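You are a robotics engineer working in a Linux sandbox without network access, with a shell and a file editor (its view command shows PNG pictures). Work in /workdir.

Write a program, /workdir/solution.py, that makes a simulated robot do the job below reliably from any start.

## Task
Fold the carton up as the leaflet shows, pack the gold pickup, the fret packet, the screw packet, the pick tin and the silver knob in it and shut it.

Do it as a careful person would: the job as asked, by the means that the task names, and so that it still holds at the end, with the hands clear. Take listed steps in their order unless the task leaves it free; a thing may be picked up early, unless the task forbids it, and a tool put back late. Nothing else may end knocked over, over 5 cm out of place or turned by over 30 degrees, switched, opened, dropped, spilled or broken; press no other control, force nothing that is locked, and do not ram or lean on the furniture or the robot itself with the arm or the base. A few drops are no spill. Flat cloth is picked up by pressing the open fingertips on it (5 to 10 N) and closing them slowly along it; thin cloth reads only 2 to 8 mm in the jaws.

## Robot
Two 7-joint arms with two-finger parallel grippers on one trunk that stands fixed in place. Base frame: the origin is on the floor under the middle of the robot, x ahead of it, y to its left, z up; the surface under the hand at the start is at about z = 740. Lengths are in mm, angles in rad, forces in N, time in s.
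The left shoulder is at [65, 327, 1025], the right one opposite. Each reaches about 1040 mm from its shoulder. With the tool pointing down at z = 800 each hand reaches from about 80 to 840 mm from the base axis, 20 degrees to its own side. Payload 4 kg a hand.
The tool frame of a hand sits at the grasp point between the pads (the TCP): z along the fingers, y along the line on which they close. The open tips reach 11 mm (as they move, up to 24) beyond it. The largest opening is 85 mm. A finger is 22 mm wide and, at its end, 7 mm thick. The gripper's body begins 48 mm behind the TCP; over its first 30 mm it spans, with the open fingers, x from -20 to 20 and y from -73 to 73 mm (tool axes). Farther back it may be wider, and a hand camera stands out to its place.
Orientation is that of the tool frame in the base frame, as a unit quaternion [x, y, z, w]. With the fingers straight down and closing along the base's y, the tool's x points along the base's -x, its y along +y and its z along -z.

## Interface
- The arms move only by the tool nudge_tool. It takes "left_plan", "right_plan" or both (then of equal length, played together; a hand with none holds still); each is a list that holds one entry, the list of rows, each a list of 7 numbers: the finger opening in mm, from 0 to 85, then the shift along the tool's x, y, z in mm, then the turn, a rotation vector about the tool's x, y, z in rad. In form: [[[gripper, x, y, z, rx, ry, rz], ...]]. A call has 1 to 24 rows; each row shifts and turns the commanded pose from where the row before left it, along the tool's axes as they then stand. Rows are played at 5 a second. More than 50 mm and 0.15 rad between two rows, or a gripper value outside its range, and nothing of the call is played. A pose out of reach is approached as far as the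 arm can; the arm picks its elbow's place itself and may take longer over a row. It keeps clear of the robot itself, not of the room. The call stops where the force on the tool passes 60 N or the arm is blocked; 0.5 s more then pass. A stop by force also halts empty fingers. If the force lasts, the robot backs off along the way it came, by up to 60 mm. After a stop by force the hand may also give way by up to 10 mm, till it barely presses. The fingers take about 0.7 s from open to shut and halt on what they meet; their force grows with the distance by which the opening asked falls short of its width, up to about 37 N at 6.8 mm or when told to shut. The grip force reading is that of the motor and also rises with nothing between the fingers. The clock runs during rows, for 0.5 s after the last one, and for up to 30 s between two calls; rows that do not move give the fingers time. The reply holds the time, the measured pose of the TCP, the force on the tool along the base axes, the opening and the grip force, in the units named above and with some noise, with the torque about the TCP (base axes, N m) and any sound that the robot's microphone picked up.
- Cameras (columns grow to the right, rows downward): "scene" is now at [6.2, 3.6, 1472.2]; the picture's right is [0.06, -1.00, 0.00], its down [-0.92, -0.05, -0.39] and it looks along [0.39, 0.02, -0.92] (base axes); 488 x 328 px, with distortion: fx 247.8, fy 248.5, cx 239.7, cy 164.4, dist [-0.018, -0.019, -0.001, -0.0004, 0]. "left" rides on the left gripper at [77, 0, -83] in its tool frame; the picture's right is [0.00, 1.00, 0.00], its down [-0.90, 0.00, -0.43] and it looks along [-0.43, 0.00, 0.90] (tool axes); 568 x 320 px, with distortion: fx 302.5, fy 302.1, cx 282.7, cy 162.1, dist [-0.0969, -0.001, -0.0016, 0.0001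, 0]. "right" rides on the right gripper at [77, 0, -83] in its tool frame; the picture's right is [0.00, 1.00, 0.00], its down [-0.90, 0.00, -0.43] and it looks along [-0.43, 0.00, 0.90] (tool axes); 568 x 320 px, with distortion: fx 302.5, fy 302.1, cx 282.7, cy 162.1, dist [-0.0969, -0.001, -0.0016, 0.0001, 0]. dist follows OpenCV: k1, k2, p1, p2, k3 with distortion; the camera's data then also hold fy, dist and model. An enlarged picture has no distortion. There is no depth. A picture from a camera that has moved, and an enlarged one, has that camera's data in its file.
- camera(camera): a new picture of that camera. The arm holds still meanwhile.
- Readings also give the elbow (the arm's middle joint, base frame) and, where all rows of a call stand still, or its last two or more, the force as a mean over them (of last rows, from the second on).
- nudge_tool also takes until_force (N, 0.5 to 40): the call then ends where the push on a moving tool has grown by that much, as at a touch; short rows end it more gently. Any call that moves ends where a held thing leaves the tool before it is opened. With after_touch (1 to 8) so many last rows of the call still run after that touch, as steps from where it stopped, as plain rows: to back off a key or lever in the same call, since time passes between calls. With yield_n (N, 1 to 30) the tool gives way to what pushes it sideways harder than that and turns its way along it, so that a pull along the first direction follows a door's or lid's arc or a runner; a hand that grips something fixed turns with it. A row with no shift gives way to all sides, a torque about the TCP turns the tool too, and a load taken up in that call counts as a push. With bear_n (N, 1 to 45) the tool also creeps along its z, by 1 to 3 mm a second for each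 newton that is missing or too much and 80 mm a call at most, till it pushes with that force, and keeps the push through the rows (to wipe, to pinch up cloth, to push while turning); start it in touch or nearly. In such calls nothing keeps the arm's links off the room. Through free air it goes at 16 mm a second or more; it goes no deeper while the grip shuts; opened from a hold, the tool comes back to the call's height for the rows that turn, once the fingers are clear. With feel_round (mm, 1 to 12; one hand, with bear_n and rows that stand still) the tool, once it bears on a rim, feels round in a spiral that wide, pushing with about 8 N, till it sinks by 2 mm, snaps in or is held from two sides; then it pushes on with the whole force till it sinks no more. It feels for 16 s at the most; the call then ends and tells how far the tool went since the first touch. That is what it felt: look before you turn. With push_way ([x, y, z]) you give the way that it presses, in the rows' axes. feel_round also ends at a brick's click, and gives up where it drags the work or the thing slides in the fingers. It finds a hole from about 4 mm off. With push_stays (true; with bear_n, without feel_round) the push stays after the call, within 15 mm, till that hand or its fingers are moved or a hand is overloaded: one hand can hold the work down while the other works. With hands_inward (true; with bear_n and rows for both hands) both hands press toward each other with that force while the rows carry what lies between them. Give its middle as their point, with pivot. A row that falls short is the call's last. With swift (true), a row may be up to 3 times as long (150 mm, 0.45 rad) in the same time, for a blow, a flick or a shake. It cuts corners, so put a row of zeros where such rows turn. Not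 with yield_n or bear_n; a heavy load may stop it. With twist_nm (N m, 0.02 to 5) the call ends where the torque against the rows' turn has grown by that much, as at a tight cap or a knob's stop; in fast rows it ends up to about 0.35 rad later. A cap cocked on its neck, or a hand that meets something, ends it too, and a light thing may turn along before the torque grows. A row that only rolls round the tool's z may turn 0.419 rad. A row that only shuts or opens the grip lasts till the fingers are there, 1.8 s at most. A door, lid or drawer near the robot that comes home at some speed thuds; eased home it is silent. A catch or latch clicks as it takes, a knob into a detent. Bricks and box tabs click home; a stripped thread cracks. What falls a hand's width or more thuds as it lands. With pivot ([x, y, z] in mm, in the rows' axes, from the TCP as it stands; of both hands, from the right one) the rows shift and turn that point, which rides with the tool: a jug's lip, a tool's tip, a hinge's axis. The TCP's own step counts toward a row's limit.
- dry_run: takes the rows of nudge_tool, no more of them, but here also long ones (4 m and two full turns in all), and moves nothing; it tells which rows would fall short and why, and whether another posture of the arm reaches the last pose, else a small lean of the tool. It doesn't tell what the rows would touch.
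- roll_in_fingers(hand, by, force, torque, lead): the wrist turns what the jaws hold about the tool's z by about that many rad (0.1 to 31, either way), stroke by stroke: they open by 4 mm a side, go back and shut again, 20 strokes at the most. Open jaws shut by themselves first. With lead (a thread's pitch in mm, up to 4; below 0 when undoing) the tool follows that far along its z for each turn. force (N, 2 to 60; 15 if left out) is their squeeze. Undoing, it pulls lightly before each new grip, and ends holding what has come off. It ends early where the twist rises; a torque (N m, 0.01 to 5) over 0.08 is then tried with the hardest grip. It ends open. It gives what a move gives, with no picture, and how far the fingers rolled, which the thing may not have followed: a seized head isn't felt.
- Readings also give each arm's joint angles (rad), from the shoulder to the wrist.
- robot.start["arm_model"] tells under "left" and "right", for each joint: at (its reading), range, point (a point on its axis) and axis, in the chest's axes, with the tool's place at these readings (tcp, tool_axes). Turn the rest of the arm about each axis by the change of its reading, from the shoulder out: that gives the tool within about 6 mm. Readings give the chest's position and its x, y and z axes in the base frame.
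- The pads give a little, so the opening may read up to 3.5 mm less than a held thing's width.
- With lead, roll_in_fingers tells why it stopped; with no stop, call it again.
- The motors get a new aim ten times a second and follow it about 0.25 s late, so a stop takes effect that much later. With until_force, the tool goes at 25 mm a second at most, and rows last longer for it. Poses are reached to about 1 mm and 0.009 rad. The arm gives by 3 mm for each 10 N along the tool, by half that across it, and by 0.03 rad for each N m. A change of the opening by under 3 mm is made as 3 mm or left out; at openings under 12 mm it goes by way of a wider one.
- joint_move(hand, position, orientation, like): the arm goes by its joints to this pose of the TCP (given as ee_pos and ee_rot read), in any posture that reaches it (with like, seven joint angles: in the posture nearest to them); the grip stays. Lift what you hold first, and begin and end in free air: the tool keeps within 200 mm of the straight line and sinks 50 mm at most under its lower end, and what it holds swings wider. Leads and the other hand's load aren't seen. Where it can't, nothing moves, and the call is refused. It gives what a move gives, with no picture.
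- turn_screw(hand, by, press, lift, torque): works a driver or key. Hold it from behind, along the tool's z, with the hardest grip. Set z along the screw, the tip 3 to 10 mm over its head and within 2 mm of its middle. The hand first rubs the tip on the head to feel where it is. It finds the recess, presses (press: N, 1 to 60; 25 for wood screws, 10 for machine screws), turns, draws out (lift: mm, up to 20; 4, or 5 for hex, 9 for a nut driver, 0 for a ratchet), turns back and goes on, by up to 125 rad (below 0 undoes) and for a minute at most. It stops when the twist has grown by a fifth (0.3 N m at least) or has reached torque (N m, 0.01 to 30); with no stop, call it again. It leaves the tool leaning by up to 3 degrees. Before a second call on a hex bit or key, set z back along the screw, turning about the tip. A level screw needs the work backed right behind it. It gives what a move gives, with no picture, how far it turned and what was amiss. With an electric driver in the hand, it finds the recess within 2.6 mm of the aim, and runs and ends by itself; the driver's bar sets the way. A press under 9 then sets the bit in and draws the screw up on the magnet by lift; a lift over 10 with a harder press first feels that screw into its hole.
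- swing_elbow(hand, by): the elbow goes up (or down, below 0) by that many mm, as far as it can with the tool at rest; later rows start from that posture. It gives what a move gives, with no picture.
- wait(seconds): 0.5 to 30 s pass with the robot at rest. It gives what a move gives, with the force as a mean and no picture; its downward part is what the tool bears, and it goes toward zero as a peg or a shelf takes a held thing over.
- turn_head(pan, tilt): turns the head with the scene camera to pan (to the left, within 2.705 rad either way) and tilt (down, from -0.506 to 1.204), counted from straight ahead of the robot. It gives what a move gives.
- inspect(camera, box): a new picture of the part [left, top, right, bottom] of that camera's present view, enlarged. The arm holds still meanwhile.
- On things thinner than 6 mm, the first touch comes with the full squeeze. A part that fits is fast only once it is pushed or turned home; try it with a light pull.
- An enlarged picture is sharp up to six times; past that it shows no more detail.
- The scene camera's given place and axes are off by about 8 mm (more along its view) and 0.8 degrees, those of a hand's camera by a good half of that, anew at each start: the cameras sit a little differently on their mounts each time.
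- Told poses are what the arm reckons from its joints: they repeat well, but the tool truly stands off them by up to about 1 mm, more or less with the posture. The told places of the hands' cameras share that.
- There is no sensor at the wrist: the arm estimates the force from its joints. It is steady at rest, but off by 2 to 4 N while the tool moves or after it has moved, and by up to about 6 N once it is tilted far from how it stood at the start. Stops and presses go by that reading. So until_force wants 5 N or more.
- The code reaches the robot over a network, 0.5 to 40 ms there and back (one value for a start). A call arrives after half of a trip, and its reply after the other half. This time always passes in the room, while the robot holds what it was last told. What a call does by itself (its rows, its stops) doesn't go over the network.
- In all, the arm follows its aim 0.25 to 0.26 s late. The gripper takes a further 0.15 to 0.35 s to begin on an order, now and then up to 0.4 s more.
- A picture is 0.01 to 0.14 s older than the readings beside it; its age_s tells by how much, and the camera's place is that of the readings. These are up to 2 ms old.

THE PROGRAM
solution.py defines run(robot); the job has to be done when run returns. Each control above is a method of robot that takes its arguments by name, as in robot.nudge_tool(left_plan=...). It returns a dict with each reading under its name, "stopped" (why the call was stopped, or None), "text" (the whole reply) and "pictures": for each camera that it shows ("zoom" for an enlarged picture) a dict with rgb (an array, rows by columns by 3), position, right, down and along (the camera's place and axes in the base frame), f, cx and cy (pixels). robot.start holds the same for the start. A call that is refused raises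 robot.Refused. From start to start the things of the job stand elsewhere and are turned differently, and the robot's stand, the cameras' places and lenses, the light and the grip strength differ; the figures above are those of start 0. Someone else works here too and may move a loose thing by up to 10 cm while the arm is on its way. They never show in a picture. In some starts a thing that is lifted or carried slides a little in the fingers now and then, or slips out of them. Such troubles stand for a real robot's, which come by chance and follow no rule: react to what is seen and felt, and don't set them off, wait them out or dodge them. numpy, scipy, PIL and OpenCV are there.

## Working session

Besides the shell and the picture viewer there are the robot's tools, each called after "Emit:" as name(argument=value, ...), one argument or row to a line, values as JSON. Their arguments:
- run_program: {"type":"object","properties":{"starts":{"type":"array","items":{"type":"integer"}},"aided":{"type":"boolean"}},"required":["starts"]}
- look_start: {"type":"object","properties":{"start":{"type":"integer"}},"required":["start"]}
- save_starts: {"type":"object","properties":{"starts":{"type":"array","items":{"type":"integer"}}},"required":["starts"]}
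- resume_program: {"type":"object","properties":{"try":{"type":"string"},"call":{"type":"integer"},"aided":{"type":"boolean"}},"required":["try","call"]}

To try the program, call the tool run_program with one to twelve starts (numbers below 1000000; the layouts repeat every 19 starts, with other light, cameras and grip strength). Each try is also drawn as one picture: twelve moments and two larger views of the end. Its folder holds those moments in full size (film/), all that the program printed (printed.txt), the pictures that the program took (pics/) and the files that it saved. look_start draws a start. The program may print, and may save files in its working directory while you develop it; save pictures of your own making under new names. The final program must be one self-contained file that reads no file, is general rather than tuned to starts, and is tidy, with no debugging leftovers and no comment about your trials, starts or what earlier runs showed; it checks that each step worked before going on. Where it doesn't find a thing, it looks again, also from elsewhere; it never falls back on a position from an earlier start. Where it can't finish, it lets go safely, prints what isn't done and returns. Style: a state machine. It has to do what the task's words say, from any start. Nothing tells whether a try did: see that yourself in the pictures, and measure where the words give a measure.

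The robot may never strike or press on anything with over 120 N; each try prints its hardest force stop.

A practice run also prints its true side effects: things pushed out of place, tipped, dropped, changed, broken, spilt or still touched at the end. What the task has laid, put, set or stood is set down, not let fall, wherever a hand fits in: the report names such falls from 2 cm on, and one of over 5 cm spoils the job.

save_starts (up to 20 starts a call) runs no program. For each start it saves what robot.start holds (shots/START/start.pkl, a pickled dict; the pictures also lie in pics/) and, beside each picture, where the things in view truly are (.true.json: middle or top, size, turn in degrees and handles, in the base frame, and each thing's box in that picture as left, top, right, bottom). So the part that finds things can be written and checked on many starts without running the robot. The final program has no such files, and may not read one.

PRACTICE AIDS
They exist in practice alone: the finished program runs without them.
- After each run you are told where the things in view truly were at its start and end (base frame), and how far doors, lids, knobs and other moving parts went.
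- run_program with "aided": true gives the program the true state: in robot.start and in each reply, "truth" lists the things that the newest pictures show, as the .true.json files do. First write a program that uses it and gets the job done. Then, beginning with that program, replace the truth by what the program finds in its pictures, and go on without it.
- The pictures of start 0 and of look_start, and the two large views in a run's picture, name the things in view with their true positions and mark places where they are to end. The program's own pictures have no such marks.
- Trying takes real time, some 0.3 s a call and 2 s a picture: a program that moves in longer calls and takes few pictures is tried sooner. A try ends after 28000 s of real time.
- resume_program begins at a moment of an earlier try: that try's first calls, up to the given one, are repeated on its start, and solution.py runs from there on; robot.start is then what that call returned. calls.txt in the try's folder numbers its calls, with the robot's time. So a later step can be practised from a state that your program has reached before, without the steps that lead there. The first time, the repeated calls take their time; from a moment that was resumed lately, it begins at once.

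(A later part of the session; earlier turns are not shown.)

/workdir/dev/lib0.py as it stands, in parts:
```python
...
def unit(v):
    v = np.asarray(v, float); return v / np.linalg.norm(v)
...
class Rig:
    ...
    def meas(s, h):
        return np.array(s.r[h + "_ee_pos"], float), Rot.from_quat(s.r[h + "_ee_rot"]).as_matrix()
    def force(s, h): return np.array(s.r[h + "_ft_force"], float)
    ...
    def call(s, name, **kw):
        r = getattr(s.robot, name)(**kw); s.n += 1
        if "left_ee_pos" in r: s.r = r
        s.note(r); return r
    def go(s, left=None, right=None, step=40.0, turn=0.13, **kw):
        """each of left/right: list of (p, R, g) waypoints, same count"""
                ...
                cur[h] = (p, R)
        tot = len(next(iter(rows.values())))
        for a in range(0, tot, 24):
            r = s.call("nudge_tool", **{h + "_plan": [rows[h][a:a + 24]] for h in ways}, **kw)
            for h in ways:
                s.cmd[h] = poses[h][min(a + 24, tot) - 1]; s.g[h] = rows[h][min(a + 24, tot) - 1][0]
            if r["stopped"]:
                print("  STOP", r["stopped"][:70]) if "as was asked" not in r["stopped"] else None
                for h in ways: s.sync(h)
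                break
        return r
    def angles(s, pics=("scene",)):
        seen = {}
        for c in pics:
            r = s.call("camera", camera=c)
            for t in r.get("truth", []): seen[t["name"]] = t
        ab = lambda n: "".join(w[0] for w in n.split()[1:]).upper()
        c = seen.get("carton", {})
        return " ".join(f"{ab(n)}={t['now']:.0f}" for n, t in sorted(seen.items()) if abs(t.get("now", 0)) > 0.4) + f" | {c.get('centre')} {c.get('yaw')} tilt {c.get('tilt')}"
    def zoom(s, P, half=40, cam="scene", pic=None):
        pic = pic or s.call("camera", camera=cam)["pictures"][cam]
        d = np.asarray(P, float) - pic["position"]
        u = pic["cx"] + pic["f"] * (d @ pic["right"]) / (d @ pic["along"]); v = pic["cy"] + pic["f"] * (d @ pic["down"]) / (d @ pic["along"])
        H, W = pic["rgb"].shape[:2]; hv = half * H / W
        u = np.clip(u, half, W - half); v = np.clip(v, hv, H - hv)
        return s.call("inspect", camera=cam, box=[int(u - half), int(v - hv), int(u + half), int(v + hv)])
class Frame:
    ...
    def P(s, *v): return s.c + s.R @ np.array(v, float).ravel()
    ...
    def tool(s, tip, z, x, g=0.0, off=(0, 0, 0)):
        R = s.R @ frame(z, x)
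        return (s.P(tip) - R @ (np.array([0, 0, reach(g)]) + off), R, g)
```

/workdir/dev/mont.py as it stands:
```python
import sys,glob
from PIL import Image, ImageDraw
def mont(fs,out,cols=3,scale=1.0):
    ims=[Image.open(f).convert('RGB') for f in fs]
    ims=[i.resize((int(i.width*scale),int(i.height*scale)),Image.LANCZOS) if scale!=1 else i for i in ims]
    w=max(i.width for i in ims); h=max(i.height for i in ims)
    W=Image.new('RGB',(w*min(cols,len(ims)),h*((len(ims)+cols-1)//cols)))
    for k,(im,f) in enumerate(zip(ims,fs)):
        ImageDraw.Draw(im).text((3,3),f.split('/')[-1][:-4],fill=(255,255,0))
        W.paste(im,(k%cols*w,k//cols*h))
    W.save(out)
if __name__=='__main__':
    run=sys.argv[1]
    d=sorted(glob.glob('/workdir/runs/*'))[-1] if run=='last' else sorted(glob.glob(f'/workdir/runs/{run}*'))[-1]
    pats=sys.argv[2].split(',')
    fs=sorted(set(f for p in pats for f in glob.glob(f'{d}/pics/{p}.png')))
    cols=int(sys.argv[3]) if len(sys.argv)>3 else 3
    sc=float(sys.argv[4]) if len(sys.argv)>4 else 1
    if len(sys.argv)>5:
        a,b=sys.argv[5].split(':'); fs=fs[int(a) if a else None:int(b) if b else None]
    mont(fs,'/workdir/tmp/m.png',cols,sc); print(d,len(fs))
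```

Emit:
run_program(
  starts=[14],
  aided=true,
)

```text
start 14: the program ran to its end; ended at 72 s after 63 calls; force stops 0; side effects: spares is still touched; picture: runs/007_start14/film.png
truly, at the start (base frame, mm): carton middle [511.0, 166.0, 741.0], turned -82.0 degrees; gold pickup middle [638.0, -194.0, 751.0], turned -97.0 degrees; carton inside top [512.0, 167.0, 743.0], turned -82.0 degrees; fret packet middle [576.0, -67.0, 749.0], turned 77.0 degrees; screw packet middle [324.0, -63.0, 750.0], turned -50.0 degrees; pick tin middle [418.0, -87.0, 748.0], turned 30.0 degrees; silver knob middle [441.0, -157.0, 750.0], turned 164.0 degrees; carton left side middle [492.0, 290.0, 741.0], turned to 0.0 degrees (shut 90.0, open 0.0); carton front wall middle [419.0, 153.0, 741.0], turned to -0.0 degrees (shut 90.0, open 0.0); carton back wall middle [602.0, 180.0, 741.0], turned to -0.0 degrees (shut 90.0, open 0.0); carton wall top middle [392.0, 149.0, 741.0], turned to -0.0 degrees (shut 90.0, open 0.0); carton left front ear middle [399.0, 276.0, 741.0], turned to -0.0 degrees (shut 90.0, open 0.0); carton left back ear middle [584.0, 303.0, 741.0], turned to 0.0 degrees (shut 90.0, open 0.0); carton inner wall middle [366.0, 145.0, 741.0], turned to 0.0 degrees (shut 90.0, open 0.0); carton right side middle [529.0, 43.0, 741.0], turned to 0.0 degrees (shut 90.0, open 0.0); carton lid middle [689.0, 193.0, 741.0], turned to -0.0 degrees (shut 90.0, open 0.0)
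truly, at the end (base frame, mm): carton middle [511.0, 169.0, 741.0], turned -82.0 degrees; gold pickup middle [638.0, -194.0, 751.0], turned -97.0 degrees; carton inside top [513.0, 170.0, 743.0], turned -82.0 degrees; fret packet middle [576.0, -67.0, 749.0], turned 77.0 degrees; screw packet middle [324.0, -63.0, 750.0], turned -50.0 degrees; pick tin middle [418.0, -87.0, 748.0], turned 30.0 degrees; silver knob middle [441.0, -157.0, 750.0], turned 164.0 degrees; carton left side middle [493.0, 293.0, 742.0], turned to 1.2 degrees (shut 90.0, open 0.0); carton right side middle [529.0, 46.0, 741.0], turned to 0.0 degrees (shut 90.0, open 0.0); carton left back ear middle [584.0, 306.0, 742.0], turned to 0.0 degrees (shut 90.0, open 0.0); carton back wall middle [603.0, 183.0, 742.0], turned to 0.1 degrees (shut 90.0, open 0.0); carton right front ear middle [435.0, 32.0, 742.0], turned to -0.0 degrees (shut 90.0, open 0.0); carton left front ear middle [399.0, 280.0, 742.0], turned to -0.0 degrees (shut 90.0, open 0.0); carton right back ear middle [620.0, 59.0, 742.0], turned to 0.0 degrees (shut 90.0, open 0.0); carton front wall middle [419.0, 156.0, 742.0], turned to 0.1 degrees (shut 90.0, open 0.0); carton wall top middle [393.0, 152.0, 742.0], turned to 0.0 degrees (shut 90.0, open 0.0)
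truly, parts that move: carton left side turns from 90 (shut) to 0 (open) degrees: 0 at the start, 0 to 1.9 on the way, 1.2 at the end; carton front wall turns from 90 (shut) to 0 (open) degrees: -0 at the start, -0 to 0.1 on the way, 0.1 at the end; carton back wall turns from 90 (shut) to 0 (open) degrees: -0 at the start, -0 to 0.6 on the way, 0.1 at the end; carton wall top turns from 90 (shut) to 0 (open) degrees: -0 at the start, -0 to -0 on the way, 0 at the end; carton left front ear turns from 90 (shut) to 0 (open) degrees: -0 at the start, -0 to -0 on the way, -0 at the end; carton left back ear turns from 90 (shut) to 0 (open) degrees: 0 at the start, 0 to 0.1 on the way, 0 at the end; carton inner wall turns from 90 (shut) to 0 (open) degrees: 0 at the start, 0 to 0 on the way, 0 at the end; carton right side turns from 90 (shut) to 0 (open) degrees: 0 at the start, 0 to 4.6 on the way, 0 at the end
press [-3.   1.5 13.5]
pad5 z0 1.2
   149 [ 1.2  0.1 -1.6] [-0.3  0.6 -0.4]
   147.5 [ 1.5  0.1 -1.6] [ 0.5  0.6 -0.4]
   146 [ 3.1 -0.7 -0.8] [ 1.   0.6 -0.6]
   144.5 [ 2.6 -0.3  0. ] [ 1.   1.  -0.1]
   143 [ 3.9 -1.3  0.4] [ 1.7  1.  -0.5]
  up [ 4.2 -0.9 -2.3] LS=1 RS=5 | [511.0, 169.0, 744.0] -82.0 tilt 1
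pad20 z0 2.6
   149 [ 1.1  1.2 -0.3] [ 1.1  0.2 -0.4]
   147.5 [ 0.6 -0.4 -1.2] [ 0.6  0.3 -0.1]
   146 [ 0.8  0.8 -1.1] [ 0.8 -0.4 -0.1]
   144.5 [ 1.   1.1 -1.3] [ 0.3  0.  -0.1]
   143 [ 1.7  1.8 -0.8] [ 0.8  0.1 -0.2]
  up [ 3.5  1.4 -2.4] BW=1 LS=2 RS=3 | [511.0, 170.0, 745.0] -82.0 tilt 2
pad35 z0 3.8
   149 [ 1.   1.3 -1.9] [-0.5  0.1 -0.3]
   147.5 [ 1.1  2.  -1.5] [-0.   0.3 -0.2]
   146 [ 1.1  2.5 -1.3] [ 0.  -0.1 -0.2]
   144.5 [ 1.2  2.1 -1. ] [-0.8  0.3  0. ]
   143 [ 2.2  2.1 -1. ] [-0.1  0.7  0.1]
  up [ 2.2  1.1 -1.9] LS=1 | [511.0, 170.0, 741.0] -82.0 tilt 0
back30 z0 5.3
   149 [ 0.4  2.1 -0.3] [-0.1 -0.4 -0.3]
   147.5 [ 1.5  1.9 -1.7] [ 0.3 -0.4 -0.5]
   146 [ 2.1  1.2 -1.6] [ 0.8 -0.1 -0.3]
   144.5 [ 1.8  1.7 -0.8] [ 0.  -0.6 -0.3]
   143 [ 2.6  1.7 -1.3] [ 0.4 -0.5 -0.4]
  up [ 1.   2.6 -2.1] LS=1 | [511.0, 169.0, 741.0] -82.0 tilt 0
side0 z0 9.1
   149 [ 1.2  0.4 -2.1] [6.8 0.5 9.2]
   147.5 [-0.3  1.8 -1.3] [7.1 1.1 9.5]
   146 [ 0.6  0.7 -1.9] [7.4 2.5 9.4]
   144.5 [1.5 0.4 0.4] [6.5 3.2 9.6]
   143 [1.4 0.4 0.4] [8.1 3.3 9.6]
  up [-1.   2.9 -2.1] LS=1 | [511.0, 169.0, 741.0] -82.0 tilt 0
side20 z0 8.1
   149 [ 1.5  1.2 -0.4] [12.5 -7.7 -0.2]
   147.5 [ 0.2  1.3 -0.8] [12.9 -7.5 -0.4]
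   146 [ 0.4  2.4 -0.1] [13.2 -6.2 -0.5]
   144.5 [ 0.4  1.8 -1.3] [13.3 -6.  -0.3]
   143 [ 1.5  1.  -0.9] [13.3 -5.5 -0.4]
  up [ 1.4  1.9 -1.8] LS=1 | [511.0, 169.0, 741.0] -82.0 tilt 0
```

```bash
cd /workdir; d=$(ls -d runs/* | tail -1); head -12 $d/printed.txt
```

```text
press [-3.   1.5 13.5]
pad5 z0 1.2
   149 [ 1.2  0.1 -1.6] [-0.3  0.6 -0.4]
   147.5 [ 1.5  0.1 -1.6] [ 0.5  0.6 -0.4]
   146 [ 3.1 -0.7 -0.8] [ 1.   0.6 -0.6]
   144.5 [ 2.6 -0.3  0. ] [ 1.   1.  -0.1]
   143 [ 3.9 -1.3  0.4] [ 1.7  1.  -0.5]
  up [ 4.2 -0.9 -2.3] LS=1 RS=5 | [511.0, 169.0, 744.0] -82.0 tilt 1
pad20 z0 2.6
   149 [ 1.1  1.2 -0.3] [ 1.1  0.2 -0.4]
   147.5 [ 0.6 -0.4 -1.2] [ 0.6  0.3 -0.1]
   146 [ 0.8  0.8 -1.1] [ 0.8 -0.4 -0.1]
```

```bash
cd /workdir; cat > dev/e4.py <<'E'
def run(robot):
    g = Rig(robot); t0=time.time()
    t = g.truth["carton"]; C = Frame(t["centre"], -81.7)
    zl = unit([1.2, 0, -1])
    L = lambda z, x=70: C.tool([x, -45, z], zl, [-1, 0, 0])
    L = lambda z, x=70: C.tool([x, -45, z], zl, [0, -1, 0])
    lean = lambda a: [-np.sin(np.radians(a)), 0, -np.cos(np.radians(a))]
    gg = 40
    Rt = lambda X, Z, a=15, gg=40: C.tool([X, 35, Z], lean(a), [0, -1, 0], gg, off=np.array((0, -gg / 2, 0)))
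    g.go(left=[L(60), L(15)], right=[Rt(156, 60), Rt(156, 10)])
    g.go(left=[L(-5)], step=5, until_force=6)
    p, R = g.cmd["left"]; g.go(left=[(p - [0, 0, 6], R, 0)] * 3); print("press", g.force("left"), g.meas("left")[0] - p)
    g.go(right=[Rt(156, -5)], step=5, until_force=5)
    z0 = 14 + g.meas("right")[0][2] - Rt(156, 14)[0][2]
    print("z0", z0)
    X = 145
    g.go(right=[Rt(150, z0), Rt(X, z0), Rt(X, z0), Rt(X, z0)]); print(C.R.T @ g.force("right"), C.R.T @ (g.meas("right")[0] - g.cmd["right"][0]))
    r0 = X - 101.5
    def arc(a): return Rt(101.5 + r0 * np.cos(np.radians(a)), z0 + r0 * np.sin(np.radians(a)))
    g.go(right=[arc(a) for a in np.linspace(0, 30, 8)[1:]] + [arc(30)] * 2)
    print("  up", C.R.T @ g.force("right"), g.angles())
    g.zoom(C.P(110, 0, 20), 60)
    def at(a, r=30, al=None):
        a_ = np.radians(a)
        return Rt(101.5 + r * np.cos(a_) + 1.5 * np.sin(a_), 1.5 + r * np.sin(a_) - 1.5 * np.cos(a_), al if al is not None else max(min(15, 80 - a), -25))
    for a in (45, 60, 90):
        g.go(right=[at(a)] * 3, step=4)
        print("fold", a, C.R.T @ g.force("right"), g.angles())
        g.go(right=[at(20, 35, 15)] * 3, step=6)
        print("  back", g.angles())
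    g.go(right=[Rt(150, 20)], step=10)
    g.call("wait", seconds=10)
    print("released", g.angles(), time.time()-t0)
    g.zoom(C.P(110, 0, 20), 60)
E
cat dev/lib0.py dev/e4.py > solution.py
```

```text
(no output)
```

Emit:
run_program(
  starts=[14],
  aided=true,
)

```text
start 14: the program ran to its end; ended at 34 s after 26 calls; force stops 0; side effects: spares is still touched; picture: runs/008_start14/film.png
truly, at the start (base frame, mm): carton middle [511.0, 166.0, 741.0], turned -82.0 degrees; gold pickup middle [638.0, -194.0, 751.0], turned -97.0 degrees; carton inside top [512.0, 167.0, 743.0], turned -82.0 degrees; fret packet middle [576.0, -67.0, 749.0], turned 77.0 degrees; screw packet middle [324.0, -63.0, 750.0], turned -50.0 degrees; pick tin middle [418.0, -87.0, 748.0], turned 30.0 degrees; silver knob middle [441.0, -157.0, 750.0], turned 164.0 degrees; carton left side middle [492.0, 290.0, 741.0], turned to 0.0 degrees (shut 90.0, open 0.0); carton front wall middle [419.0, 153.0, 741.0], turned to -0.0 degrees (shut 90.0, open 0.0); carton back wall middle [602.0, 180.0, 741.0], turned to -0.0 degrees (shut 90.0, open 0.0); carton wall top middle [392.0, 149.0, 741.0], turned to -0.0 degrees (shut 90.0, open 0.0); carton left front ear middle [399.0, 276.0, 741.0], turned to -0.0 degrees (shut 90.0, open 0.0); carton left back ear middle [584.0, 303.0, 741.0], turned to 0.0 degrees (shut 90.0, open 0.0); carton inner wall middle [366.0, 145.0, 741.0], turned to 0.0 degrees (shut 90.0, open 0.0); carton right side middle [529.0, 43.0, 741.0], turned to 0.0 degrees (shut 90.0, open 0.0); carton lid middle [689.0, 193.0, 741.0], turned to -0.0 degrees (shut 90.0, open 0.0)
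truly, at the end (base frame, mm): carton middle [510.0, 167.0, 741.0], turned -82.0 degrees; gold pickup middle [638.0, -194.0, 751.0], turned -97.0 degrees; carton inside top [512.0, 168.0, 743.0], turned -82.0 degrees; fret packet middle [576.0, -67.0, 749.0], turned 77.0 degrees; screw packet middle [324.0, -63.0, 750.0], turned -50.0 degrees; pick tin middle [418.0, -87.0, 748.0], turned 30.0 degrees; silver knob middle [441.0, -157.0, 750.0], turned 164.0 degrees; carton right side middle [528.0, 44.0, 742.0], turned to 0.3 degrees (shut 90.0, open 0.0); carton right back ear middle [619.0, 57.0, 742.0], turned to 0.0 degrees (shut 90.0, open 0.0); carton front wall middle [418.0, 154.0, 742.0], turned to 0.0 degrees (shut 90.0, open 0.0); carton right front ear middle [434.0, 30.0, 742.0], turned to 0.0 degrees (shut 90.0, open 0.0); carton wall top middle [392.0, 150.0, 742.0], turned to -0.0 degrees (shut 90.0, open 0.0); carton inner wall middle [365.0, 146.0, 742.0], turned to -0.0 degrees (shut 90.0, open 0.0); carton back wall middle [602.0, 181.0, 741.0], turned to 0.0 degrees (shut 90.0, open 0.0); carton right lid wing middle [708.0, 81.0, 741.0], turned to 0.0 degrees (shut 90.0, open 0.0); carton left side middle [492.0, 291.0, 741.0], turned to -0.0 degrees (shut 90.0, open 0.0)
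truly, parts that move: carton left side turns from 90 (shut) to 0 (open) degrees: 0 at the start, 0 to 0 on the way, -0 at the end; carton front wall turns from 90 (shut) to 0 (open) degrees: -0 at the start, -0 to -0 on the way, 0 at the end; carton back wall turns from 90 (shut) to 0 (open) degrees: -0 at the start, -0 to -0 on the way, 0 at the end; carton wall top turns from 90 (shut) to 0 (open) degrees: -0 at the start, -0 to -0 on the way, -0 at the end; carton left front ear turns from 90 (shut) to 0 (open) degrees: -0 at the start, -0 to -0 on the way, -0 at the end; carton left back ear turns from 90 (shut) to 0 (open) degrees: 0 at the start, 0 to 0 on the way, 0 at the end; carton inner wall turns from 90 (shut) to 0 (open) degrees: 0 at the start, 0 to 0 on the way, -0 at the end; carton right side turns from 90 (shut) to 0 (open) degrees: 0 at the start, 0 to 0.3 on the way, 0.3 at the end
press [-1.4  1.8 10.2] [-0.2  0.1 -0.2]
z0 1.6878768578899326
[ 1.2  0.9 -1.5] [ 0.8 -0.8  0. ]
  up [ 1.2  0.4 -1.8]  | [510.0, 168.0, 742.0] -82.0 tilt 0
fold 45 [ 0.8  1.3 -0.7]  | [510.0, 168.0, 741.0] -82.0 tilt 0
  back  | [510.0, 168.0, 741.0] -82.0 tilt 0
fold 60 [ 1.5  0.3 -0.8]  | [510.0, 168.0, 741.0] -82.0 tilt 0
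  back  | [510.0, 168.0, 741.0] -82.0 tilt 0
fold 90 [-0.1  0.5  0. ]  | [510.0, 168.0, 741.0] -82.0 tilt 0
  back  | [510.0, 168.0, 741.0] -82.0 tilt 0
released  | [510.0, 167.0, 741.0] -82.0 tilt 0 64.0388593673706
```

```bash
cd /workdir; python3 dev/mont.py last '*zoom' 2 1.5
```

```text
/workdir/runs/008_start14 2
```

View /workdir/tmp/m.png

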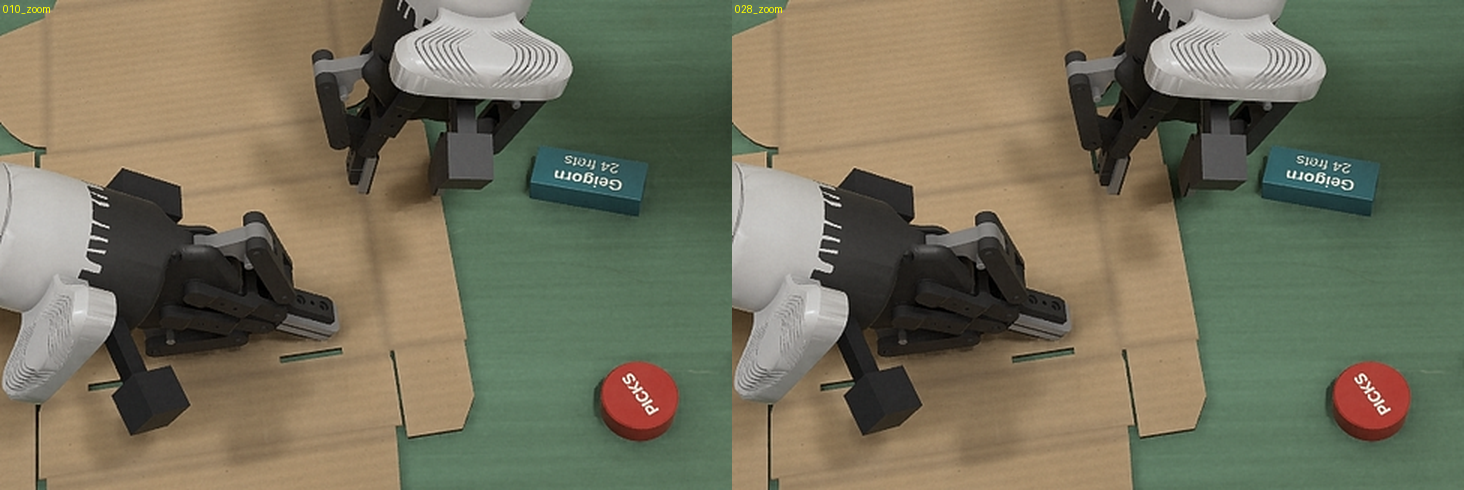

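```bash
cd /workdir; cat > dev/e4.py <<'E'
def run(robot):
    g = Rig(robot); t0=time.time()
    t = g.truth["carton"]; C = Frame(t["centre"], -81.7)
    zl = unit([0.8, 0, -1])
    L = lambda z, x=60: C.tool([x, -35, z], zl, [-1, 0, 0])
    L = lambda z, x=60: C.tool([x, -35, z], zl, [0, -1, 0])
    lean = lambda a: [-np.sin(np.radians(a)), 0, -np.cos(np.radians(a))]
    Rt = lambda X, Z, a=8, gg=50: C.tool([X, 25, Z], lean(a), [0, -1, 0], gg, off=np.array((0, -gg / 2, 0)))
    g.go(left=[L(60), L(15)], right=[Rt(156, 60), Rt(156, 10)])
    g.go(left=[L(-5)], step=5, until_force=6)
    p, R = g.cmd["left"]
    for d in (5, 10, 14, 17):
        g.go(left=[(p - [0, 0, d], R, 0)] * 3); print("press", d, g.force("left"), g.meas("left")[0] - p, g.r["left_gripper_width"])
        if g.force("left")[2] > 27: break
    g.go(right=[Rt(156, -5)], step=5, until_force=5)
    z0 = 14 + g.meas("right")[0][2] - Rt(156, 14)[0][2]
    print("z0", z0)
    for X in (149, 147, 145, 143, 141, 139):
        g.go(right=[Rt(X, z0)] * 3); f = C.R.T @ g.force("right"); print(X, f, C.R.T @ (g.meas("right")[0] - g.cmd["right"][0]), g.r["right_gripper_width"], C.R.T @ g.force("left"), C.R.T @(g.meas("left")[0] - p))
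        if f[0] > 8: break
    print(g.angles())
    r0 = X - 101.5
    def arc(a): return Rt(101.5 + r0 * np.cos(np.radians(a)), z0 + r0 * np.sin(np.radians(a)))
    for a0, a1 in ((0, 10), (10, 35)):
        g.go(right=[arc(a) for a in np.linspace(a0, a1, 6)[1:]] + [arc(a1)] * 2)
        print("  up", C.R.T @ g.force("right"), g.angles())
    g.zoom(C.P(110, 0, 20), 60)
    def at(a, r=30, al=None):
        a_ = np.radians(a)
        return Rt(101.5 + r * np.cos(a_) + 1.5 * np.sin(a_), 1.5 + r * np.sin(a_) - 1.5 * np.cos(a_), al if al is not None else max(min(15, 80 - a), -25))
    for a in (45, 70):
        g.go(right=[at(a)] * 3, step=4)
        print("fold", a, C.R.T @ g.force("right"), g.angles())
        g.go(right=[at(15, 38, 15)] * 3, step=6)
        print("  back", g.angles())
    g.go(right=[Rt(152, 10)], step=10)
    g.call("wait", seconds=5)
    print("released", g.angles(), time.time()-t0)
    g.zoom(C.P(110, 0, 20), 60)
E
cat dev/lib0.py dev/e4.py > solution.py
```

```text
(no output)
```

Emit:
run_program(
  starts=[14],
  aided=true,
)

```text
start 14: the program ran to its end; ended at 34 s after 32 calls; force stops 0; side effects: spares is still touched; picture: runs/009_start14/film.png
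truly, at the start (base frame, mm): carton middle [511.0, 166.0, 741.0], turned -82.0 degrees; gold pickup middle [638.0, -194.0, 751.0], turned -97.0 degrees; carton inside top [512.0, 167.0, 743.0], turned -82.0 degrees; fret packet middle [576.0, -67.0, 749.0], turned 77.0 degrees; screw packet middle [324.0, -63.0, 750.0], turned -50.0 degrees; pick tin middle [418.0, -87.0, 748.0], turned 30.0 degrees; silver knob middle [441.0, -157.0, 750.0], turned 164.0 degrees; carton left side middle [492.0, 290.0, 741.0], turned to 0.0 degrees (shut 90.0, open 0.0); carton front wall middle [419.0, 153.0, 741.0], turned to -0.0 degrees (shut 90.0, open 0.0); carton back wall middle [602.0, 180.0, 741.0], turned to -0.0 degrees (shut 90.0, open 0.0); carton wall top middle [392.0, 149.0, 741.0], turned to -0.0 degrees (shut 90.0, open 0.0); carton left front ear middle [399.0, 276.0, 741.0], turned to -0.0 degrees (shut 90.0, open 0.0); carton left back ear middle [584.0, 303.0, 741.0], turned to 0.0 degrees (shut 90.0, open 0.0); carton inner wall middle [366.0, 145.0, 741.0], turned to 0.0 degrees (shut 90.0, open 0.0); carton right side middle [529.0, 43.0, 741.0], turned to 0.0 degrees (shut 90.0, open 0.0); carton lid middle [689.0, 193.0, 741.0], turned to -0.0 degrees (shut 90.0, open 0.0)
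truly, at the end (base frame, mm): carton middle [507.0, 172.0, 741.0], turned -80.0 degrees; gold pickup middle [638.0, -194.0, 751.0], turned -97.0 degrees; carton inside top [508.0, 172.0, 743.0], turned -80.0 degrees; fret packet middle [576.0, -67.0, 749.0], turned 77.0 degrees; screw packet middle [324.0, -63.0, 750.0], turned -50.0 degrees; pick tin middle [418.0, -87.0, 748.0], turned 30.0 degrees; silver knob middle [441.0, -157.0, 750.0], turned 164.0 degrees; carton right side middle [529.0, 49.0, 742.0], turned to 1.2 degrees (shut 90.0, open 0.0); carton right back ear middle [619.0, 65.0, 742.0], turned to 0.0 degrees (shut 90.0, open 0.0); carton front wall middle [415.0, 155.0, 742.0], turned to 0.0 degrees (shut 90.0, open 0.0); carton right front ear middle [435.0, 32.0, 742.0], turned to 0.0 degrees (shut 90.0, open 0.0); carton wall top middle [389.0, 151.0, 742.0], turned to -0.0 degrees (shut 90.0, open 0.0); carton inner wall middle [363.0, 146.0, 742.0], turned to -0.0 degrees (shut 90.0, open 0.0); carton back wall middle [598.0, 188.0, 741.0], turned to 0.0 degrees (shut 90.0, open 0.0); carton right lid wing middle [707.0, 91.0, 741.0], turned to 0.0 degrees (shut 90.0, open 0.0); carton left side middle [484.0, 295.0, 741.0], turned to 0.0 degrees (shut 90.0, open 0.0)
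truly, parts that move: carton left side turns from 90 (shut) to 0 (open) degrees: 0 at the start, 0 to 0 on the way, 0 at the end; carton front wall turns from 90 (shut) to 0 (open) degrees: -0 at the start, -0 to -0 on the way, 0 at the end; carton back wall turns from 90 (shut) to 0 (open) degrees: -0 at the start, -0 to -0 on the way, 0 at the end; carton wall top turns from 90 (shut) to 0 (open) degrees: -0 at the start, -0 to -0 on the way, -0 at the end; carton left front ear turns from 90 (shut) to 0 (open) degrees: -0 at the start, -0 to -0 on the way, -0 at the end; carton left back ear turns from 90 (shut) to 0 (open) degrees: 0 at the start, 0 to 0 on the way, 0 at the end; carton inner wall turns from 90 (shut) to 0 (open) degrees: 0 at the start, 0 to 0 on the way, -0 at the end; carton right side turns from 90 (shut) to 0 (open) degrees: 0 at the start, 0 to 1.2 on the way, 1.2 at the end
press 5 [-2.   0.9  8. ] [ 0.2  0.  -0.5] 0.0
press 10 [-4.   2.4 18.7] [ 0.2  0.  -0.6] 0.0
press 14 [-5.6  3.6 27.8] [ 0.2  0.  -0.7] 0.0
z0 1.019092299676572
149 [ 1.7  0.3 -0.9] [ 1.  -0.2  0.3] 50.4 [-1.  -0.5  0.4] [-0.4  0.2  0.1]
147 [0.9 1.3 1.2] [1.4 0.7 0. ] 50.4 [-1.  -0.5  0.3] [-0.4  0.2  0.1]
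145 [2.4 1.8 0.4] [ 1.8 -0.3  0.1] 50.4 [-1.4 -0.7  0.8] [-0.4  0.2  0.1]
143 [4.7 2.3 0.9] [2.1 0.7 0. ] 50.7 [-1.1 -0.7  0.3] [-0.4 -0.   0.1]
141 [ 2.9  1.4 -0.1] [1.4 1.1 0.2] 50.7 [-1.5 -1.   0.6] [-0.4 -0.2  0.1]
139 [4.  2.3 1. ] [2.7 0.9 0.1] 50.7 [-1.6 -1.2  0.7] [-0.5 -0.3  0. ]
 | [507.0, 170.0, 741.0] -80.0 tilt 0
  up [ 1.8  0.5 -1.4] RS=1 | [507.0, 172.0, 741.0] -80.0 tilt 0
  up [1.3 2.2 0.3] RS=1 | [507.0, 172.0, 741.0] -80.0 tilt 0
fold 45 [ 0.   0.2 -0.3] RS=1 | [507.0, 172.0, 741.0] -80.0 tilt 0
  back RS=1 | [507.0, 172.0, 741.0] -80.0 tilt 0
fold 70 [ 0.6 -0.4 -0.7] RS=1 | [507.0, 172.0, 741.0] -80.0 tilt 0
  back RS=1 | [507.0, 172.0, 741.0] -80.0 tilt 0
released RS=1 | [507.0, 172.0, 741.0] -80.0 tilt 0 71.69734001159668
```

```bash
cd /workdir; python3 dev/mont.py last '*zoom' 2 1.2
```

```text
/workdir/runs/009_start14 2
```

View /workdir/tmp/m.png

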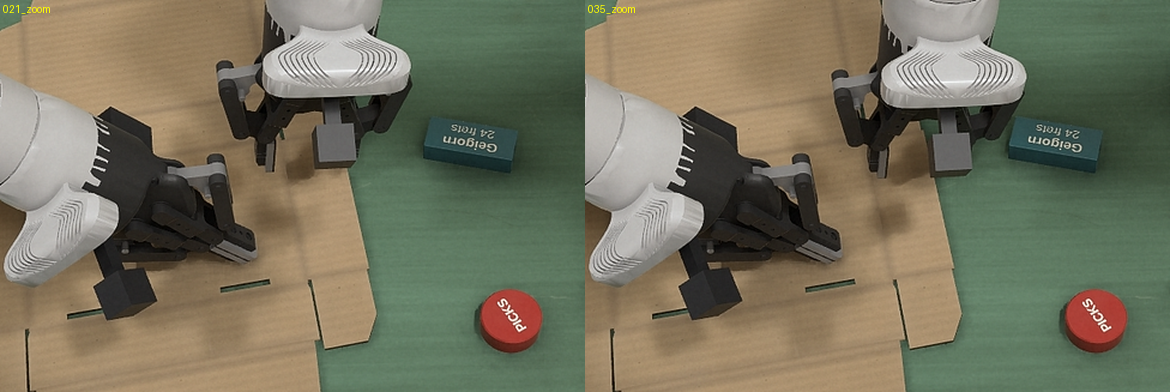

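```bash
cd /workdir; sed -i 's/for h in ways: s.sync(h)/for h in HANDS: s.sync(h)/' dev/lib0.py; cat > dev/e4.py <<'E'
def run(robot):
    g = Rig(robot); t0=time.time()
    t = g.truth["carton"]; C = Frame(t["centre"], -81.7)
    zl = unit([0.8, 0, -1])
    L = lambda z, x=55: C.tool([x, -25, z], zl, [0, -1, 0])
    lean = lambda a: [-np.sin(np.radians(a)), 0, -np.cos(np.radians(a))]
    Rt = lambda X, Z, a=10, gg=50: C.tool([X, 15, Z], lean(a), [0, -1, 0], gg, off=np.array((0, -gg / 2, 0)))
    g.go(left=[L(60), L(15)], right=[Rt(156, 60), Rt(156, 10)])
    g.go(right=[Rt(156, -5)], step=5, until_force=5)
    z0 = 14 + g.meas("right")[0][2] - Rt(156, 14)[0][2]
    print("z0", z0)
    g.go(left=[L(-5)], step=5, until_force=6)
    p, R = g.cmd["left"]
    g.go(left=[(p - [0, 0, 12], R, 0)] * 3); print("press", g.force("left"))
    for X in (149, 147, 145, 143):
        g.go(right=[Rt(X, z0)] * 3); f = C.R.T @ g.force("right"); print(X, f, C.R.T @ (g.meas("right")[0] - g.cmd["right"][0]), g.r["right_gripper_width"], C.R.T @ g.force("left"), C.R.T @(g.meas("left")[0] - p))
        if f[0] > 7: break
    r0 = X - 101.5
    def arc(a): return Rt(101.5 + r0 * np.cos(np.radians(a)), z0 + r0 * np.sin(np.radians(a)))
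    for a0, a1 in ((0, 10), (10, 35)):
        g.go(right=[arc(a) for a in np.linspace(a0, a1, 6)[1:]] + [arc(a1)] * 2)
        print("  up", C.R.T @ g.force("right"), g.angles())
    def at(a, r=30, al=None):
        a_ = np.radians(a)
        return Rt(101.5 + r * np.cos(a_) + 1.5 * np.sin(a_), 1.5 + r * np.sin(a_) - 1.5 * np.cos(a_), al if al is not None else max(min(15, 80 - a), -25))
    for a in (45, 70):
        g.go(right=[at(a)] * 3, step=4)
        print("fold", a, C.R.T @ g.force("right"), g.angles())
        g.go(right=[at(15, 38, 15)] * 3, step=6)
        print("  back", g.angles())
    g.go(right=[Rt(152, 10)], step=10)
    g.call("wait", seconds=5)
    print("released", g.angles(), time.time()-t0)
    g.zoom(C.P(110, 0, 20), 60)
E
cat dev/lib0.py dev/e4.py > solution.py
```

```text
(no output)
```

Emit:
run_program(
  starts=[14],
  aided=true,
)

```text
start 14: the program ran to its end; ended at 30 s after 25 calls; force stops 0; side effects: spares is still touched; picture: runs/010_start14/film.png
truly, at the start (base frame, mm): carton middle [511.0, 166.0, 741.0], turned -82.0 degrees; gold pickup middle [638.0, -194.0, 751.0], turned -97.0 degrees; carton inside top [512.0, 167.0, 743.0], turned -82.0 degrees; fret packet middle [576.0, -67.0, 749.0], turned 77.0 degrees; screw packet middle [324.0, -63.0, 750.0], turned -50.0 degrees; pick tin middle [418.0, -87.0, 748.0], turned 30.0 degrees; silver knob middle [441.0, -157.0, 750.0], turned 164.0 degrees; carton left side middle [492.0, 290.0, 741.0], turned to 0.0 degrees (shut 90.0, open 0.0); carton front wall middle [419.0, 153.0, 741.0], turned to -0.0 degrees (shut 90.0, open 0.0); carton back wall middle [602.0, 180.0, 741.0], turned to -0.0 degrees (shut 90.0, open 0.0); carton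 wall top middle [392.0, 149.0, 741.0], turned to -0.0 degrees (shut 90.0, open 0.0); carton left front ear middle [399.0, 276.0, 741.0], turned to -0.0 degrees (shut 90.0, open 0.0); carton left back ear middle [584.0, 303.0, 741.0], turned to 0.0 degrees (shut 90.0, open 0.0); carton inner wall middle [366.0, 145.0, 741.0], turned to 0.0 degrees (shut 90.0, open 0.0); carton right side middle [529.0, 43.0, 741.0], turned to 0.0 degrees (shut 90.0, open 0.0); carton lid middle [689.0, 193.0, 741.0], turned to -0.0 degrees (shut 90.0, open 0.0)
truly, at the end (base frame, mm): carton middle [511.0, 166.0, 741.0], turned -82.0 degrees; gold pickup middle [638.0, -194.0, 751.0], turned -97.0 degrees; carton inside top [513.0, 166.0, 743.0], turned -82.0 degrees; fret packet middle [576.0, -67.0, 749.0], turned 77.0 degrees; screw packet middle [324.0, -63.0, 750.0], turned -50.0 degrees; pick tin middle [418.0, -87.0, 748.0], turned 30.0 degrees; silver knob middle [441.0, -157.0, 750.0], turned 164.0 degrees; carton right side middle [529.0, 42.0, 741.0], turned to 0.0 degrees (shut 90.0, open 0.0); carton front wall middle [419.0, 153.0, 741.0], turned to 0.0 degrees (shut 90.0, open 0.0); carton right back ear middle [620.0, 56.0, 742.0], turned to 0.1 degrees (shut 90.0, open 0.0); carton wall top middle [393.0, 149.0, 742.0], turned to -0.0 degrees (shut 90.0, open 0.0); carton right front ear middle [435.0, 29.0, 742.0], turned to 0.0 degrees (shut 90.0, open 0.0); carton back wall middle [603.0, 180.0, 741.0], turned to 0.0 degrees (shut 90.0, open 0.0); carton inner wall middle [366.0, 145.0, 742.0], turned to -0.0 degrees (shut 90.0, open 0.0); carton left side middle [493.0, 290.0, 741.0], turned to 0.0 degrees (shut 90.0, open 0.0); carton right lid wing middle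 [709.0, 79.0, 741.0], turned to 0.0 degrees (shut 90.0, open 0.0)
truly, parts that move: carton left side turns from 90 (shut) to 0 (open) degrees: 0 at the start, 0 to 0 on the way, 0 at the end; carton front wall turns from 90 (shut) to 0 (open) degrees: -0 at the start, -0 to -0 on the way, 0 at the end; carton back wall turns from 90 (shut) to 0 (open) degrees: -0 at the start, -0 to -0 on the way, 0 at the end; carton wall top turns from 90 (shut) to 0 (open) degrees: -0 at the start, -0 to -0 on the way, -0 at the end; carton left front ear turns from 90 (shut) to 0 (open) degrees: -0 at the start, -0 to -0 on the way, -0 at the end; carton left back ear turns from 90 (shut) to 0 (open) degrees: 0 at the start, 0 to 0 on the way, 0 at the end; carton inner wall turns from 90 (shut) to 0 (open) degrees: 0 at the start, 0 to 0 on the way, -0 at the end; carton right side turns from 90 (shut) to 0 (open) degrees: 0 at the start, 0 to 0.4 on the way, 0 at the end
z0 1.274120415478592
press [-4.6  3.6 25.2]
149 [ 1.1  0.6 -1.4] [ 0.1 -0.2  0.7] 50.4 [-4.2 -4.  25.3] [ 0.1  0.2 -1.2]
147 [ 2.1  0.9 -1. ] [-0.1 -0.7  0.2] 50.4 [-4.1 -3.9 25.3] [ 0.1  0.2 -1.2]
145 [ 4.2  0.3 -1. ] [ 1.5 -0.7  0.3] 50.7 [-4.2 -3.9 25.2] [ 0.1  0.2 -1.2]
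143 [1.5 1.2 2.3] [-0.7  0.1  2.6] 50.4 [-4.2 -3.8 25.2] [ 0.1  0.2 -1.2]
  up [ 1.   1.  -1.7]  | [511.0, 166.0, 741.0] -82.0 tilt 0
  up [-0.2  0.7 -1.8]  | [511.0, 166.0, 741.0] -82.0 tilt 0
fold 45 [ 0.8 -0.1  0.5]  | [511.0, 166.0, 741.0] -82.0 tilt 0
  back  | [511.0, 166.0, 741.0] -82.0 tilt 0
fold 70 [ 1.1  0.4 -0.9]  | [511.0, 166.0, 741.0] -82.0 tilt 0
  back  | [511.0, 166.0, 741.0] -82.0 tilt 0
released  | [511.0, 166.0, 741.0] -82.0 tilt 0 61.1460223197937
```

```bash
cd /workdir; cat > dev/e5.py <<'E'
def run(robot):
    g = Rig(robot); t0=time.time()
    t = g.truth["carton"]; C = Frame(t["centre"], -81.7)
    zl = unit([0.8, 0, -1])
    L = lambda z, x=55: C.tool([x, -25, z], zl, [0, -1, 0])
    lean = lambda a: [-np.sin(np.radians(a)), 0, -np.cos(np.radians(a))]
    Rt = lambda X, Z, a=5, gg=50: C.tool([X, 15, Z], lean(a), [0, -1, 0], gg, off=np.array((0, -gg / 2, 0)))
    g.go(left=[L(60), L(15)], right=[Rt(156, 60), Rt(156, 10)])
    g.go(right=[Rt(156, -5)], step=5, until_force=5)
    z0 = 14 + g.meas("right")[0][2] - Rt(156, 14)[0][2]
    print("z0", z0)
    g.go(left=[L(-5)], step=5, until_force=6)
    p, R = g.cmd["left"]
    g.go(left=[(p - [0, 0, 12], R, 0)] * 3); print("press", g.force("left"))
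    err = lambda: C.R.T @ (g.meas("right")[0] - g.cmd["right"][0])
    for X in (146.5, 145.5, 144.5, 143.5, 142):
        g.go(right=[Rt(154, 5), Rt(154, z0 - 1), Rt(154, z0 - 1), Rt(150, z0 - 1)] + [Rt(X, z0 - 1)] * 4); print(X, C.R.T @ g.force("right"), err())
        r0 = X - 101.5
        def arc(a): return Rt(101.5 + r0 * np.cos(np.radians(a)), z0 - 1 + r0 * np.sin(np.radians(a)))
        g.go(right=[arc(a) for a in np.linspace(0, 12, 7)[1:]] + [arc(12)] * 2)
        print("  up", C.R.T @ g.force("right"), err(), g.angles())
        if g.truth["carton right side"]["now"] > 5: break
    else: return
    g.go(right=[arc(a) for a in np.linspace(12, 35, 6)[1:]] + [arc(35)] * 2)
    print("  up", C.R.T @ g.force("right"), err(), g.angles())
    def at(a, r=30, al=None):
        a_ = np.radians(a)
        return Rt(101.5 + r * np.cos(a_) + 1.5 * np.sin(a_), 1.5 + r * np.sin(a_) - 1.5 * np.cos(a_), al if al is not None else max(min(15, 80 - a), -25))
    for a in (45, 70):
        g.go(right=[at(a)] * 3, step=4)
        print("fold", a, C.R.T @ g.force("right"), g.angles())
        g.go(right=[at(15, 38, 15)] * 3, step=6)
        print("  back", g.angles())
    g.go(right=[Rt(152, 10)], step=10)
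    g.call("wait", seconds=5)
    print("released", g.angles(), time.time()-t0)
    g.zoom(C.P(110, 0, 20), 60)
E
cat dev/lib0.py dev/e5.py > solution.py
```

```text
(no output)
```

Emit:
run_program(
  starts=[14],
  aided=true,
)

```text
start 14: the program ran to its end; ended at 32 s after 25 calls; force stops 0; side effects: spares is still touched; picture: runs/011_start14/film.png
truly, at the start (base frame, mm): carton middle [511.0, 166.0, 741.0], turned -82.0 degrees; gold pickup middle [638.0, -194.0, 751.0], turned -97.0 degrees; carton inside top [512.0, 167.0, 743.0], turned -82.0 degrees; fret packet middle [576.0, -67.0, 749.0], turned 77.0 degrees; screw packet middle [324.0, -63.0, 750.0], turned -50.0 degrees; pick tin middle [418.0, -87.0, 748.0], turned 30.0 degrees; silver knob middle [441.0, -157.0, 750.0], turned 164.0 degrees; carton left side middle [492.0, 290.0, 741.0], turned to 0.0 degrees (shut 90.0, open 0.0); carton front wall middle [419.0, 153.0, 741.0], turned to -0.0 degrees (shut 90.0, open 0.0); carton back wall middle [602.0, 180.0, 741.0], turned to -0.0 degrees (shut 90.0, open 0.0); carton wall top middle [392.0, 149.0, 741.0], turned to -0.0 degrees (shut 90.0, open 0.0); carton left front ear middle [399.0, 276.0, 741.0], turned to -0.0 degrees (shut 90.0, open 0.0); carton left back ear middle [584.0, 303.0, 741.0], turned to 0.0 degrees (shut 90.0, open 0.0); carton inner wall middle [366.0, 145.0, 741.0], turned to 0.0 degrees (shut 90.0, open 0.0); carton right side middle [529.0, 43.0, 741.0], turned to 0.0 degrees (shut 90.0, open 0.0); carton lid middle [689.0, 193.0, 741.0], turned to -0.0 degrees (shut 90.0, open 0.0)
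truly, at the end (base frame, mm): carton middle [511.0, 166.0, 741.0], turned -82.0 degrees; gold pickup middle [638.0, -194.0, 751.0], turned -97.0 degrees; carton inside top [513.0, 166.0, 743.0], turned -82.0 degrees; fret packet middle [576.0, -67.0, 749.0], turned 77.0 degrees; screw packet middle [324.0, -63.0, 750.0], turned -50.0 degrees; pick tin middle [418.0, -87.0, 748.0], turned 30.0 degrees; silver knob middle [441.0, -157.0, 750.0], turned 164.0 degrees; carton right side middle [529.0, 42.0, 742.0], turned to 0.3 degrees (shut 90.0, open 0.0); carton front wall middle [419.0, 152.0, 741.0], turned to 0.0 degrees (shut 90.0, open 0.0); carton right back ear middle [620.0, 56.0, 742.0], turned to 0.0 degrees (shut 90.0, open 0.0); carton wall top middle [393.0, 148.0, 742.0], turned to -0.0 degrees (shut 90.0, open 0.0); carton right front ear middle [435.0, 28.0, 742.0], turned to 0.0 degrees (shut 90.0, open 0.0); carton back wall middle [603.0, 179.0, 741.0], turned to 0.0 degrees (shut 90.0, open 0.0); carton inner wall middle [366.0, 145.0, 742.0], turned to -0.0 degrees (shut 90.0, open 0.0); carton left side middle [493.0, 290.0, 741.0], turned to 0.0 degrees (shut 90.0, open 0.0); carton right lid wing middle [709.0, 79.0, 741.0], turned to 0.0 degrees (shut 90.0, open 0.0)
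truly, parts that move: carton left side turns from 90 (shut) to 0 (open) degrees: 0 at the start, 0 to 0 on the way, 0 at the end; carton front wall turns from 90 (shut) to 0 (open) degrees: -0 at the start, -0 to -0 on the way, 0 at the end; carton back wall turns from 90 (shut) to 0 (open) degrees: -0 at the start, -0 to -0 on the way, 0 at the end; carton wall top turns from 90 (shut) to 0 (open) degrees: -0 at the start, -0 to -0 on the way, -0 at the end; carton left front ear turns from 90 (shut) to 0 (open) degrees: -0 at the start, -0 to -0 on the way, -0 at the end; carton left back ear turns from 90 (shut) to 0 (open) degrees: 0 at the start, 0 to 0 on the way, 0 at the end; carton inner wall turns from 90 (shut) to 0 (open) degrees: 0 at the start, 0 to 0 on the way, -0 at the end; carton right side turns from 90 (shut) to 0 (open) degrees: 0 at the start, 0 to 7 on the way, 0.3 at the end
z0 0.9926374747569753
press [-3.1  2.7 22.7]
146.5 [3.3 1.5 0.1] [0.8 0.1 1. ]
  up [ 0.4  0.6 -2.3] [-0.1 -0.   0.2] RS=1 | [511.0, 166.0, 741.0] -82.0 tilt 0
145.5 [ 4.  -0.5  1.7] [1.5 0.2 0.5]
  up [ 3.4 -0.7 -2.7] [ 2.3 -0.  -2.7] RS=7 | [511.0, 166.0, 741.0] -82.0 tilt 0
  up [ 1.9  0.8 -0.2] [-0.6 -0.3  0.4]  | [511.0, 166.0, 741.0] -82.0 tilt 0
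fold 45 [ 0.2  0.7 -0.7]  | [511.0, 166.0, 741.0] -82.0 tilt 0
  back  | [511.0, 166.0, 741.0] -82.0 tilt 0
fold 70 [ 1.4  1.2 -1.4]  | [511.0, 166.0, 741.0] -82.0 tilt 0
  back  | [511.0, 166.0, 741.0] -82.0 tilt 0
released  | [511.0, 166.0, 741.0] -82.0 tilt 0 63.892234563827515
```

```bash
cd /workdir; cat > dev/e6.py <<'E'
def run(robot):
    g = Rig(robot); t0=time.time()
    t = g.truth["carton"]; C = Frame(t["centre"], -81.7)
    zl = unit([0.6, -0.3, -1])
    L = lambda z: C.tool([120, -15, z], zl, [-1, 0, 0])
    lean = lambda a: [0, np.sin(np.radians(a)), -np.cos(np.radians(a))]
    Rt = lambda Y, Z, a=6, gg=40: C.tool([122, Y, Z], lean(a), [1, 0, 0], gg, off=np.array((0, gg / 2, 0)))
    Rt = lambda Y, Z, a=6, gg=40: C.tool([122, Y, Z], lean(a), [-1, 0, 0], gg, off=np.array((0, -gg / 2, 0)))
    print(C.R.T @ Rt(0, 0)[1])
    L = lambda z: C.tool([112, 5, z], unit([0.7, -0.35, -1]), [0, 1, 0])
    L = lambda z: C.tool([112, 5, z], unit([0.7, -0.35, -1]), [0, -1, 0])
    g.go(left=[L(60), L(15)], right=[Rt(-132, 60), Rt(-132, 10)])
    err = lambda h="right": C.R.T @ (g.meas(h)[0] - g.cmd[h][0])
    print(err(), err("left"))
    g.go(right=[Rt(-132, -5)], step=5, until_force=5)
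    z0 = 14 + g.meas("right")[0][2] - Rt(-132, 14)[0][2]
    print("z0", z0)
    g.go(left=[L(-5)], step=5, until_force=6)
    p, R = g.cmd["left"]
    g.go(left=[(p - [0, 0, 10], R, 0)] * 3); print("press", g.force("left"))
    for Y in (123, 122, 121, 120):
        g.go(right=[Rt(-130, 5), Rt(-130, z0 - 1), Rt(-130, z0 - 1), Rt(-126, z0 - 1)] + [Rt(-Y, z0 - 1)] * 4); print(Y, C.R.T @ g.force("right"), err())
        r0 = Y - 65.8
        def arc(a): return Rt(-65.8 - r0 * np.cos(np.radians(a)), z0 - 1 + (r0 + 2) * np.sin(np.radians(a)))
        g.go(right=[arc(a) for a in np.linspace(0, 12, 7)[1:]] + [arc(12)] * 2)
        print("  up", C.R.T @ g.force("right"), err(), g.angles())
        if g.truth["carton right front ear"]["now"] > 5: break
    else: return
    for a0, a1 in ((12, 25), (25, 45)):
        g.go(right=[arc(a) for a in np.linspace(a0, a1, 6)[1:]] + [arc(a1)] * 2)
        print("  up", C.R.T @ g.force("right"), err(), g.angles())
    g.zoom(C.P(110, -80, 20), 50)
    def at(a, r=40):
        a_ = np.radians(a)
        return Rt(-65.8 - r * np.cos(a_) - 1.5 * np.sin(a_), 1.5 + r * np.sin(a_) - 1.5 * np.cos(a_), 15)
    g.go(right=[Rt(-130, 42)] + [Rt(-135, 42)] * 2)
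    print("released", g.angles())
    g.go(right=[Rt(-135, 5), at(8, 55)] + [at(45)] * 3, step=8)
    print("fold", C.R.T @ g.force("right"), g.angles())
    g.go(right=[at(8, 55)] * 3, step=6)
    print("released", g.angles())
    g.go(right=[at(70)] * 3, step=6)
    print("fold", C.R.T @ g.force("right"), g.angles())
    g.go(right=[at(8, 55)] * 3, step=6)
    print("released", g.angles())
    g.call("wait", seconds=5)
    print("released", g.angles(), time.time()-t0)
    g.zoom(C.P(110, -80, 20), 50)
E
cat dev/lib0.py dev/e6.py > solution.py
```

```text
(no output)
```

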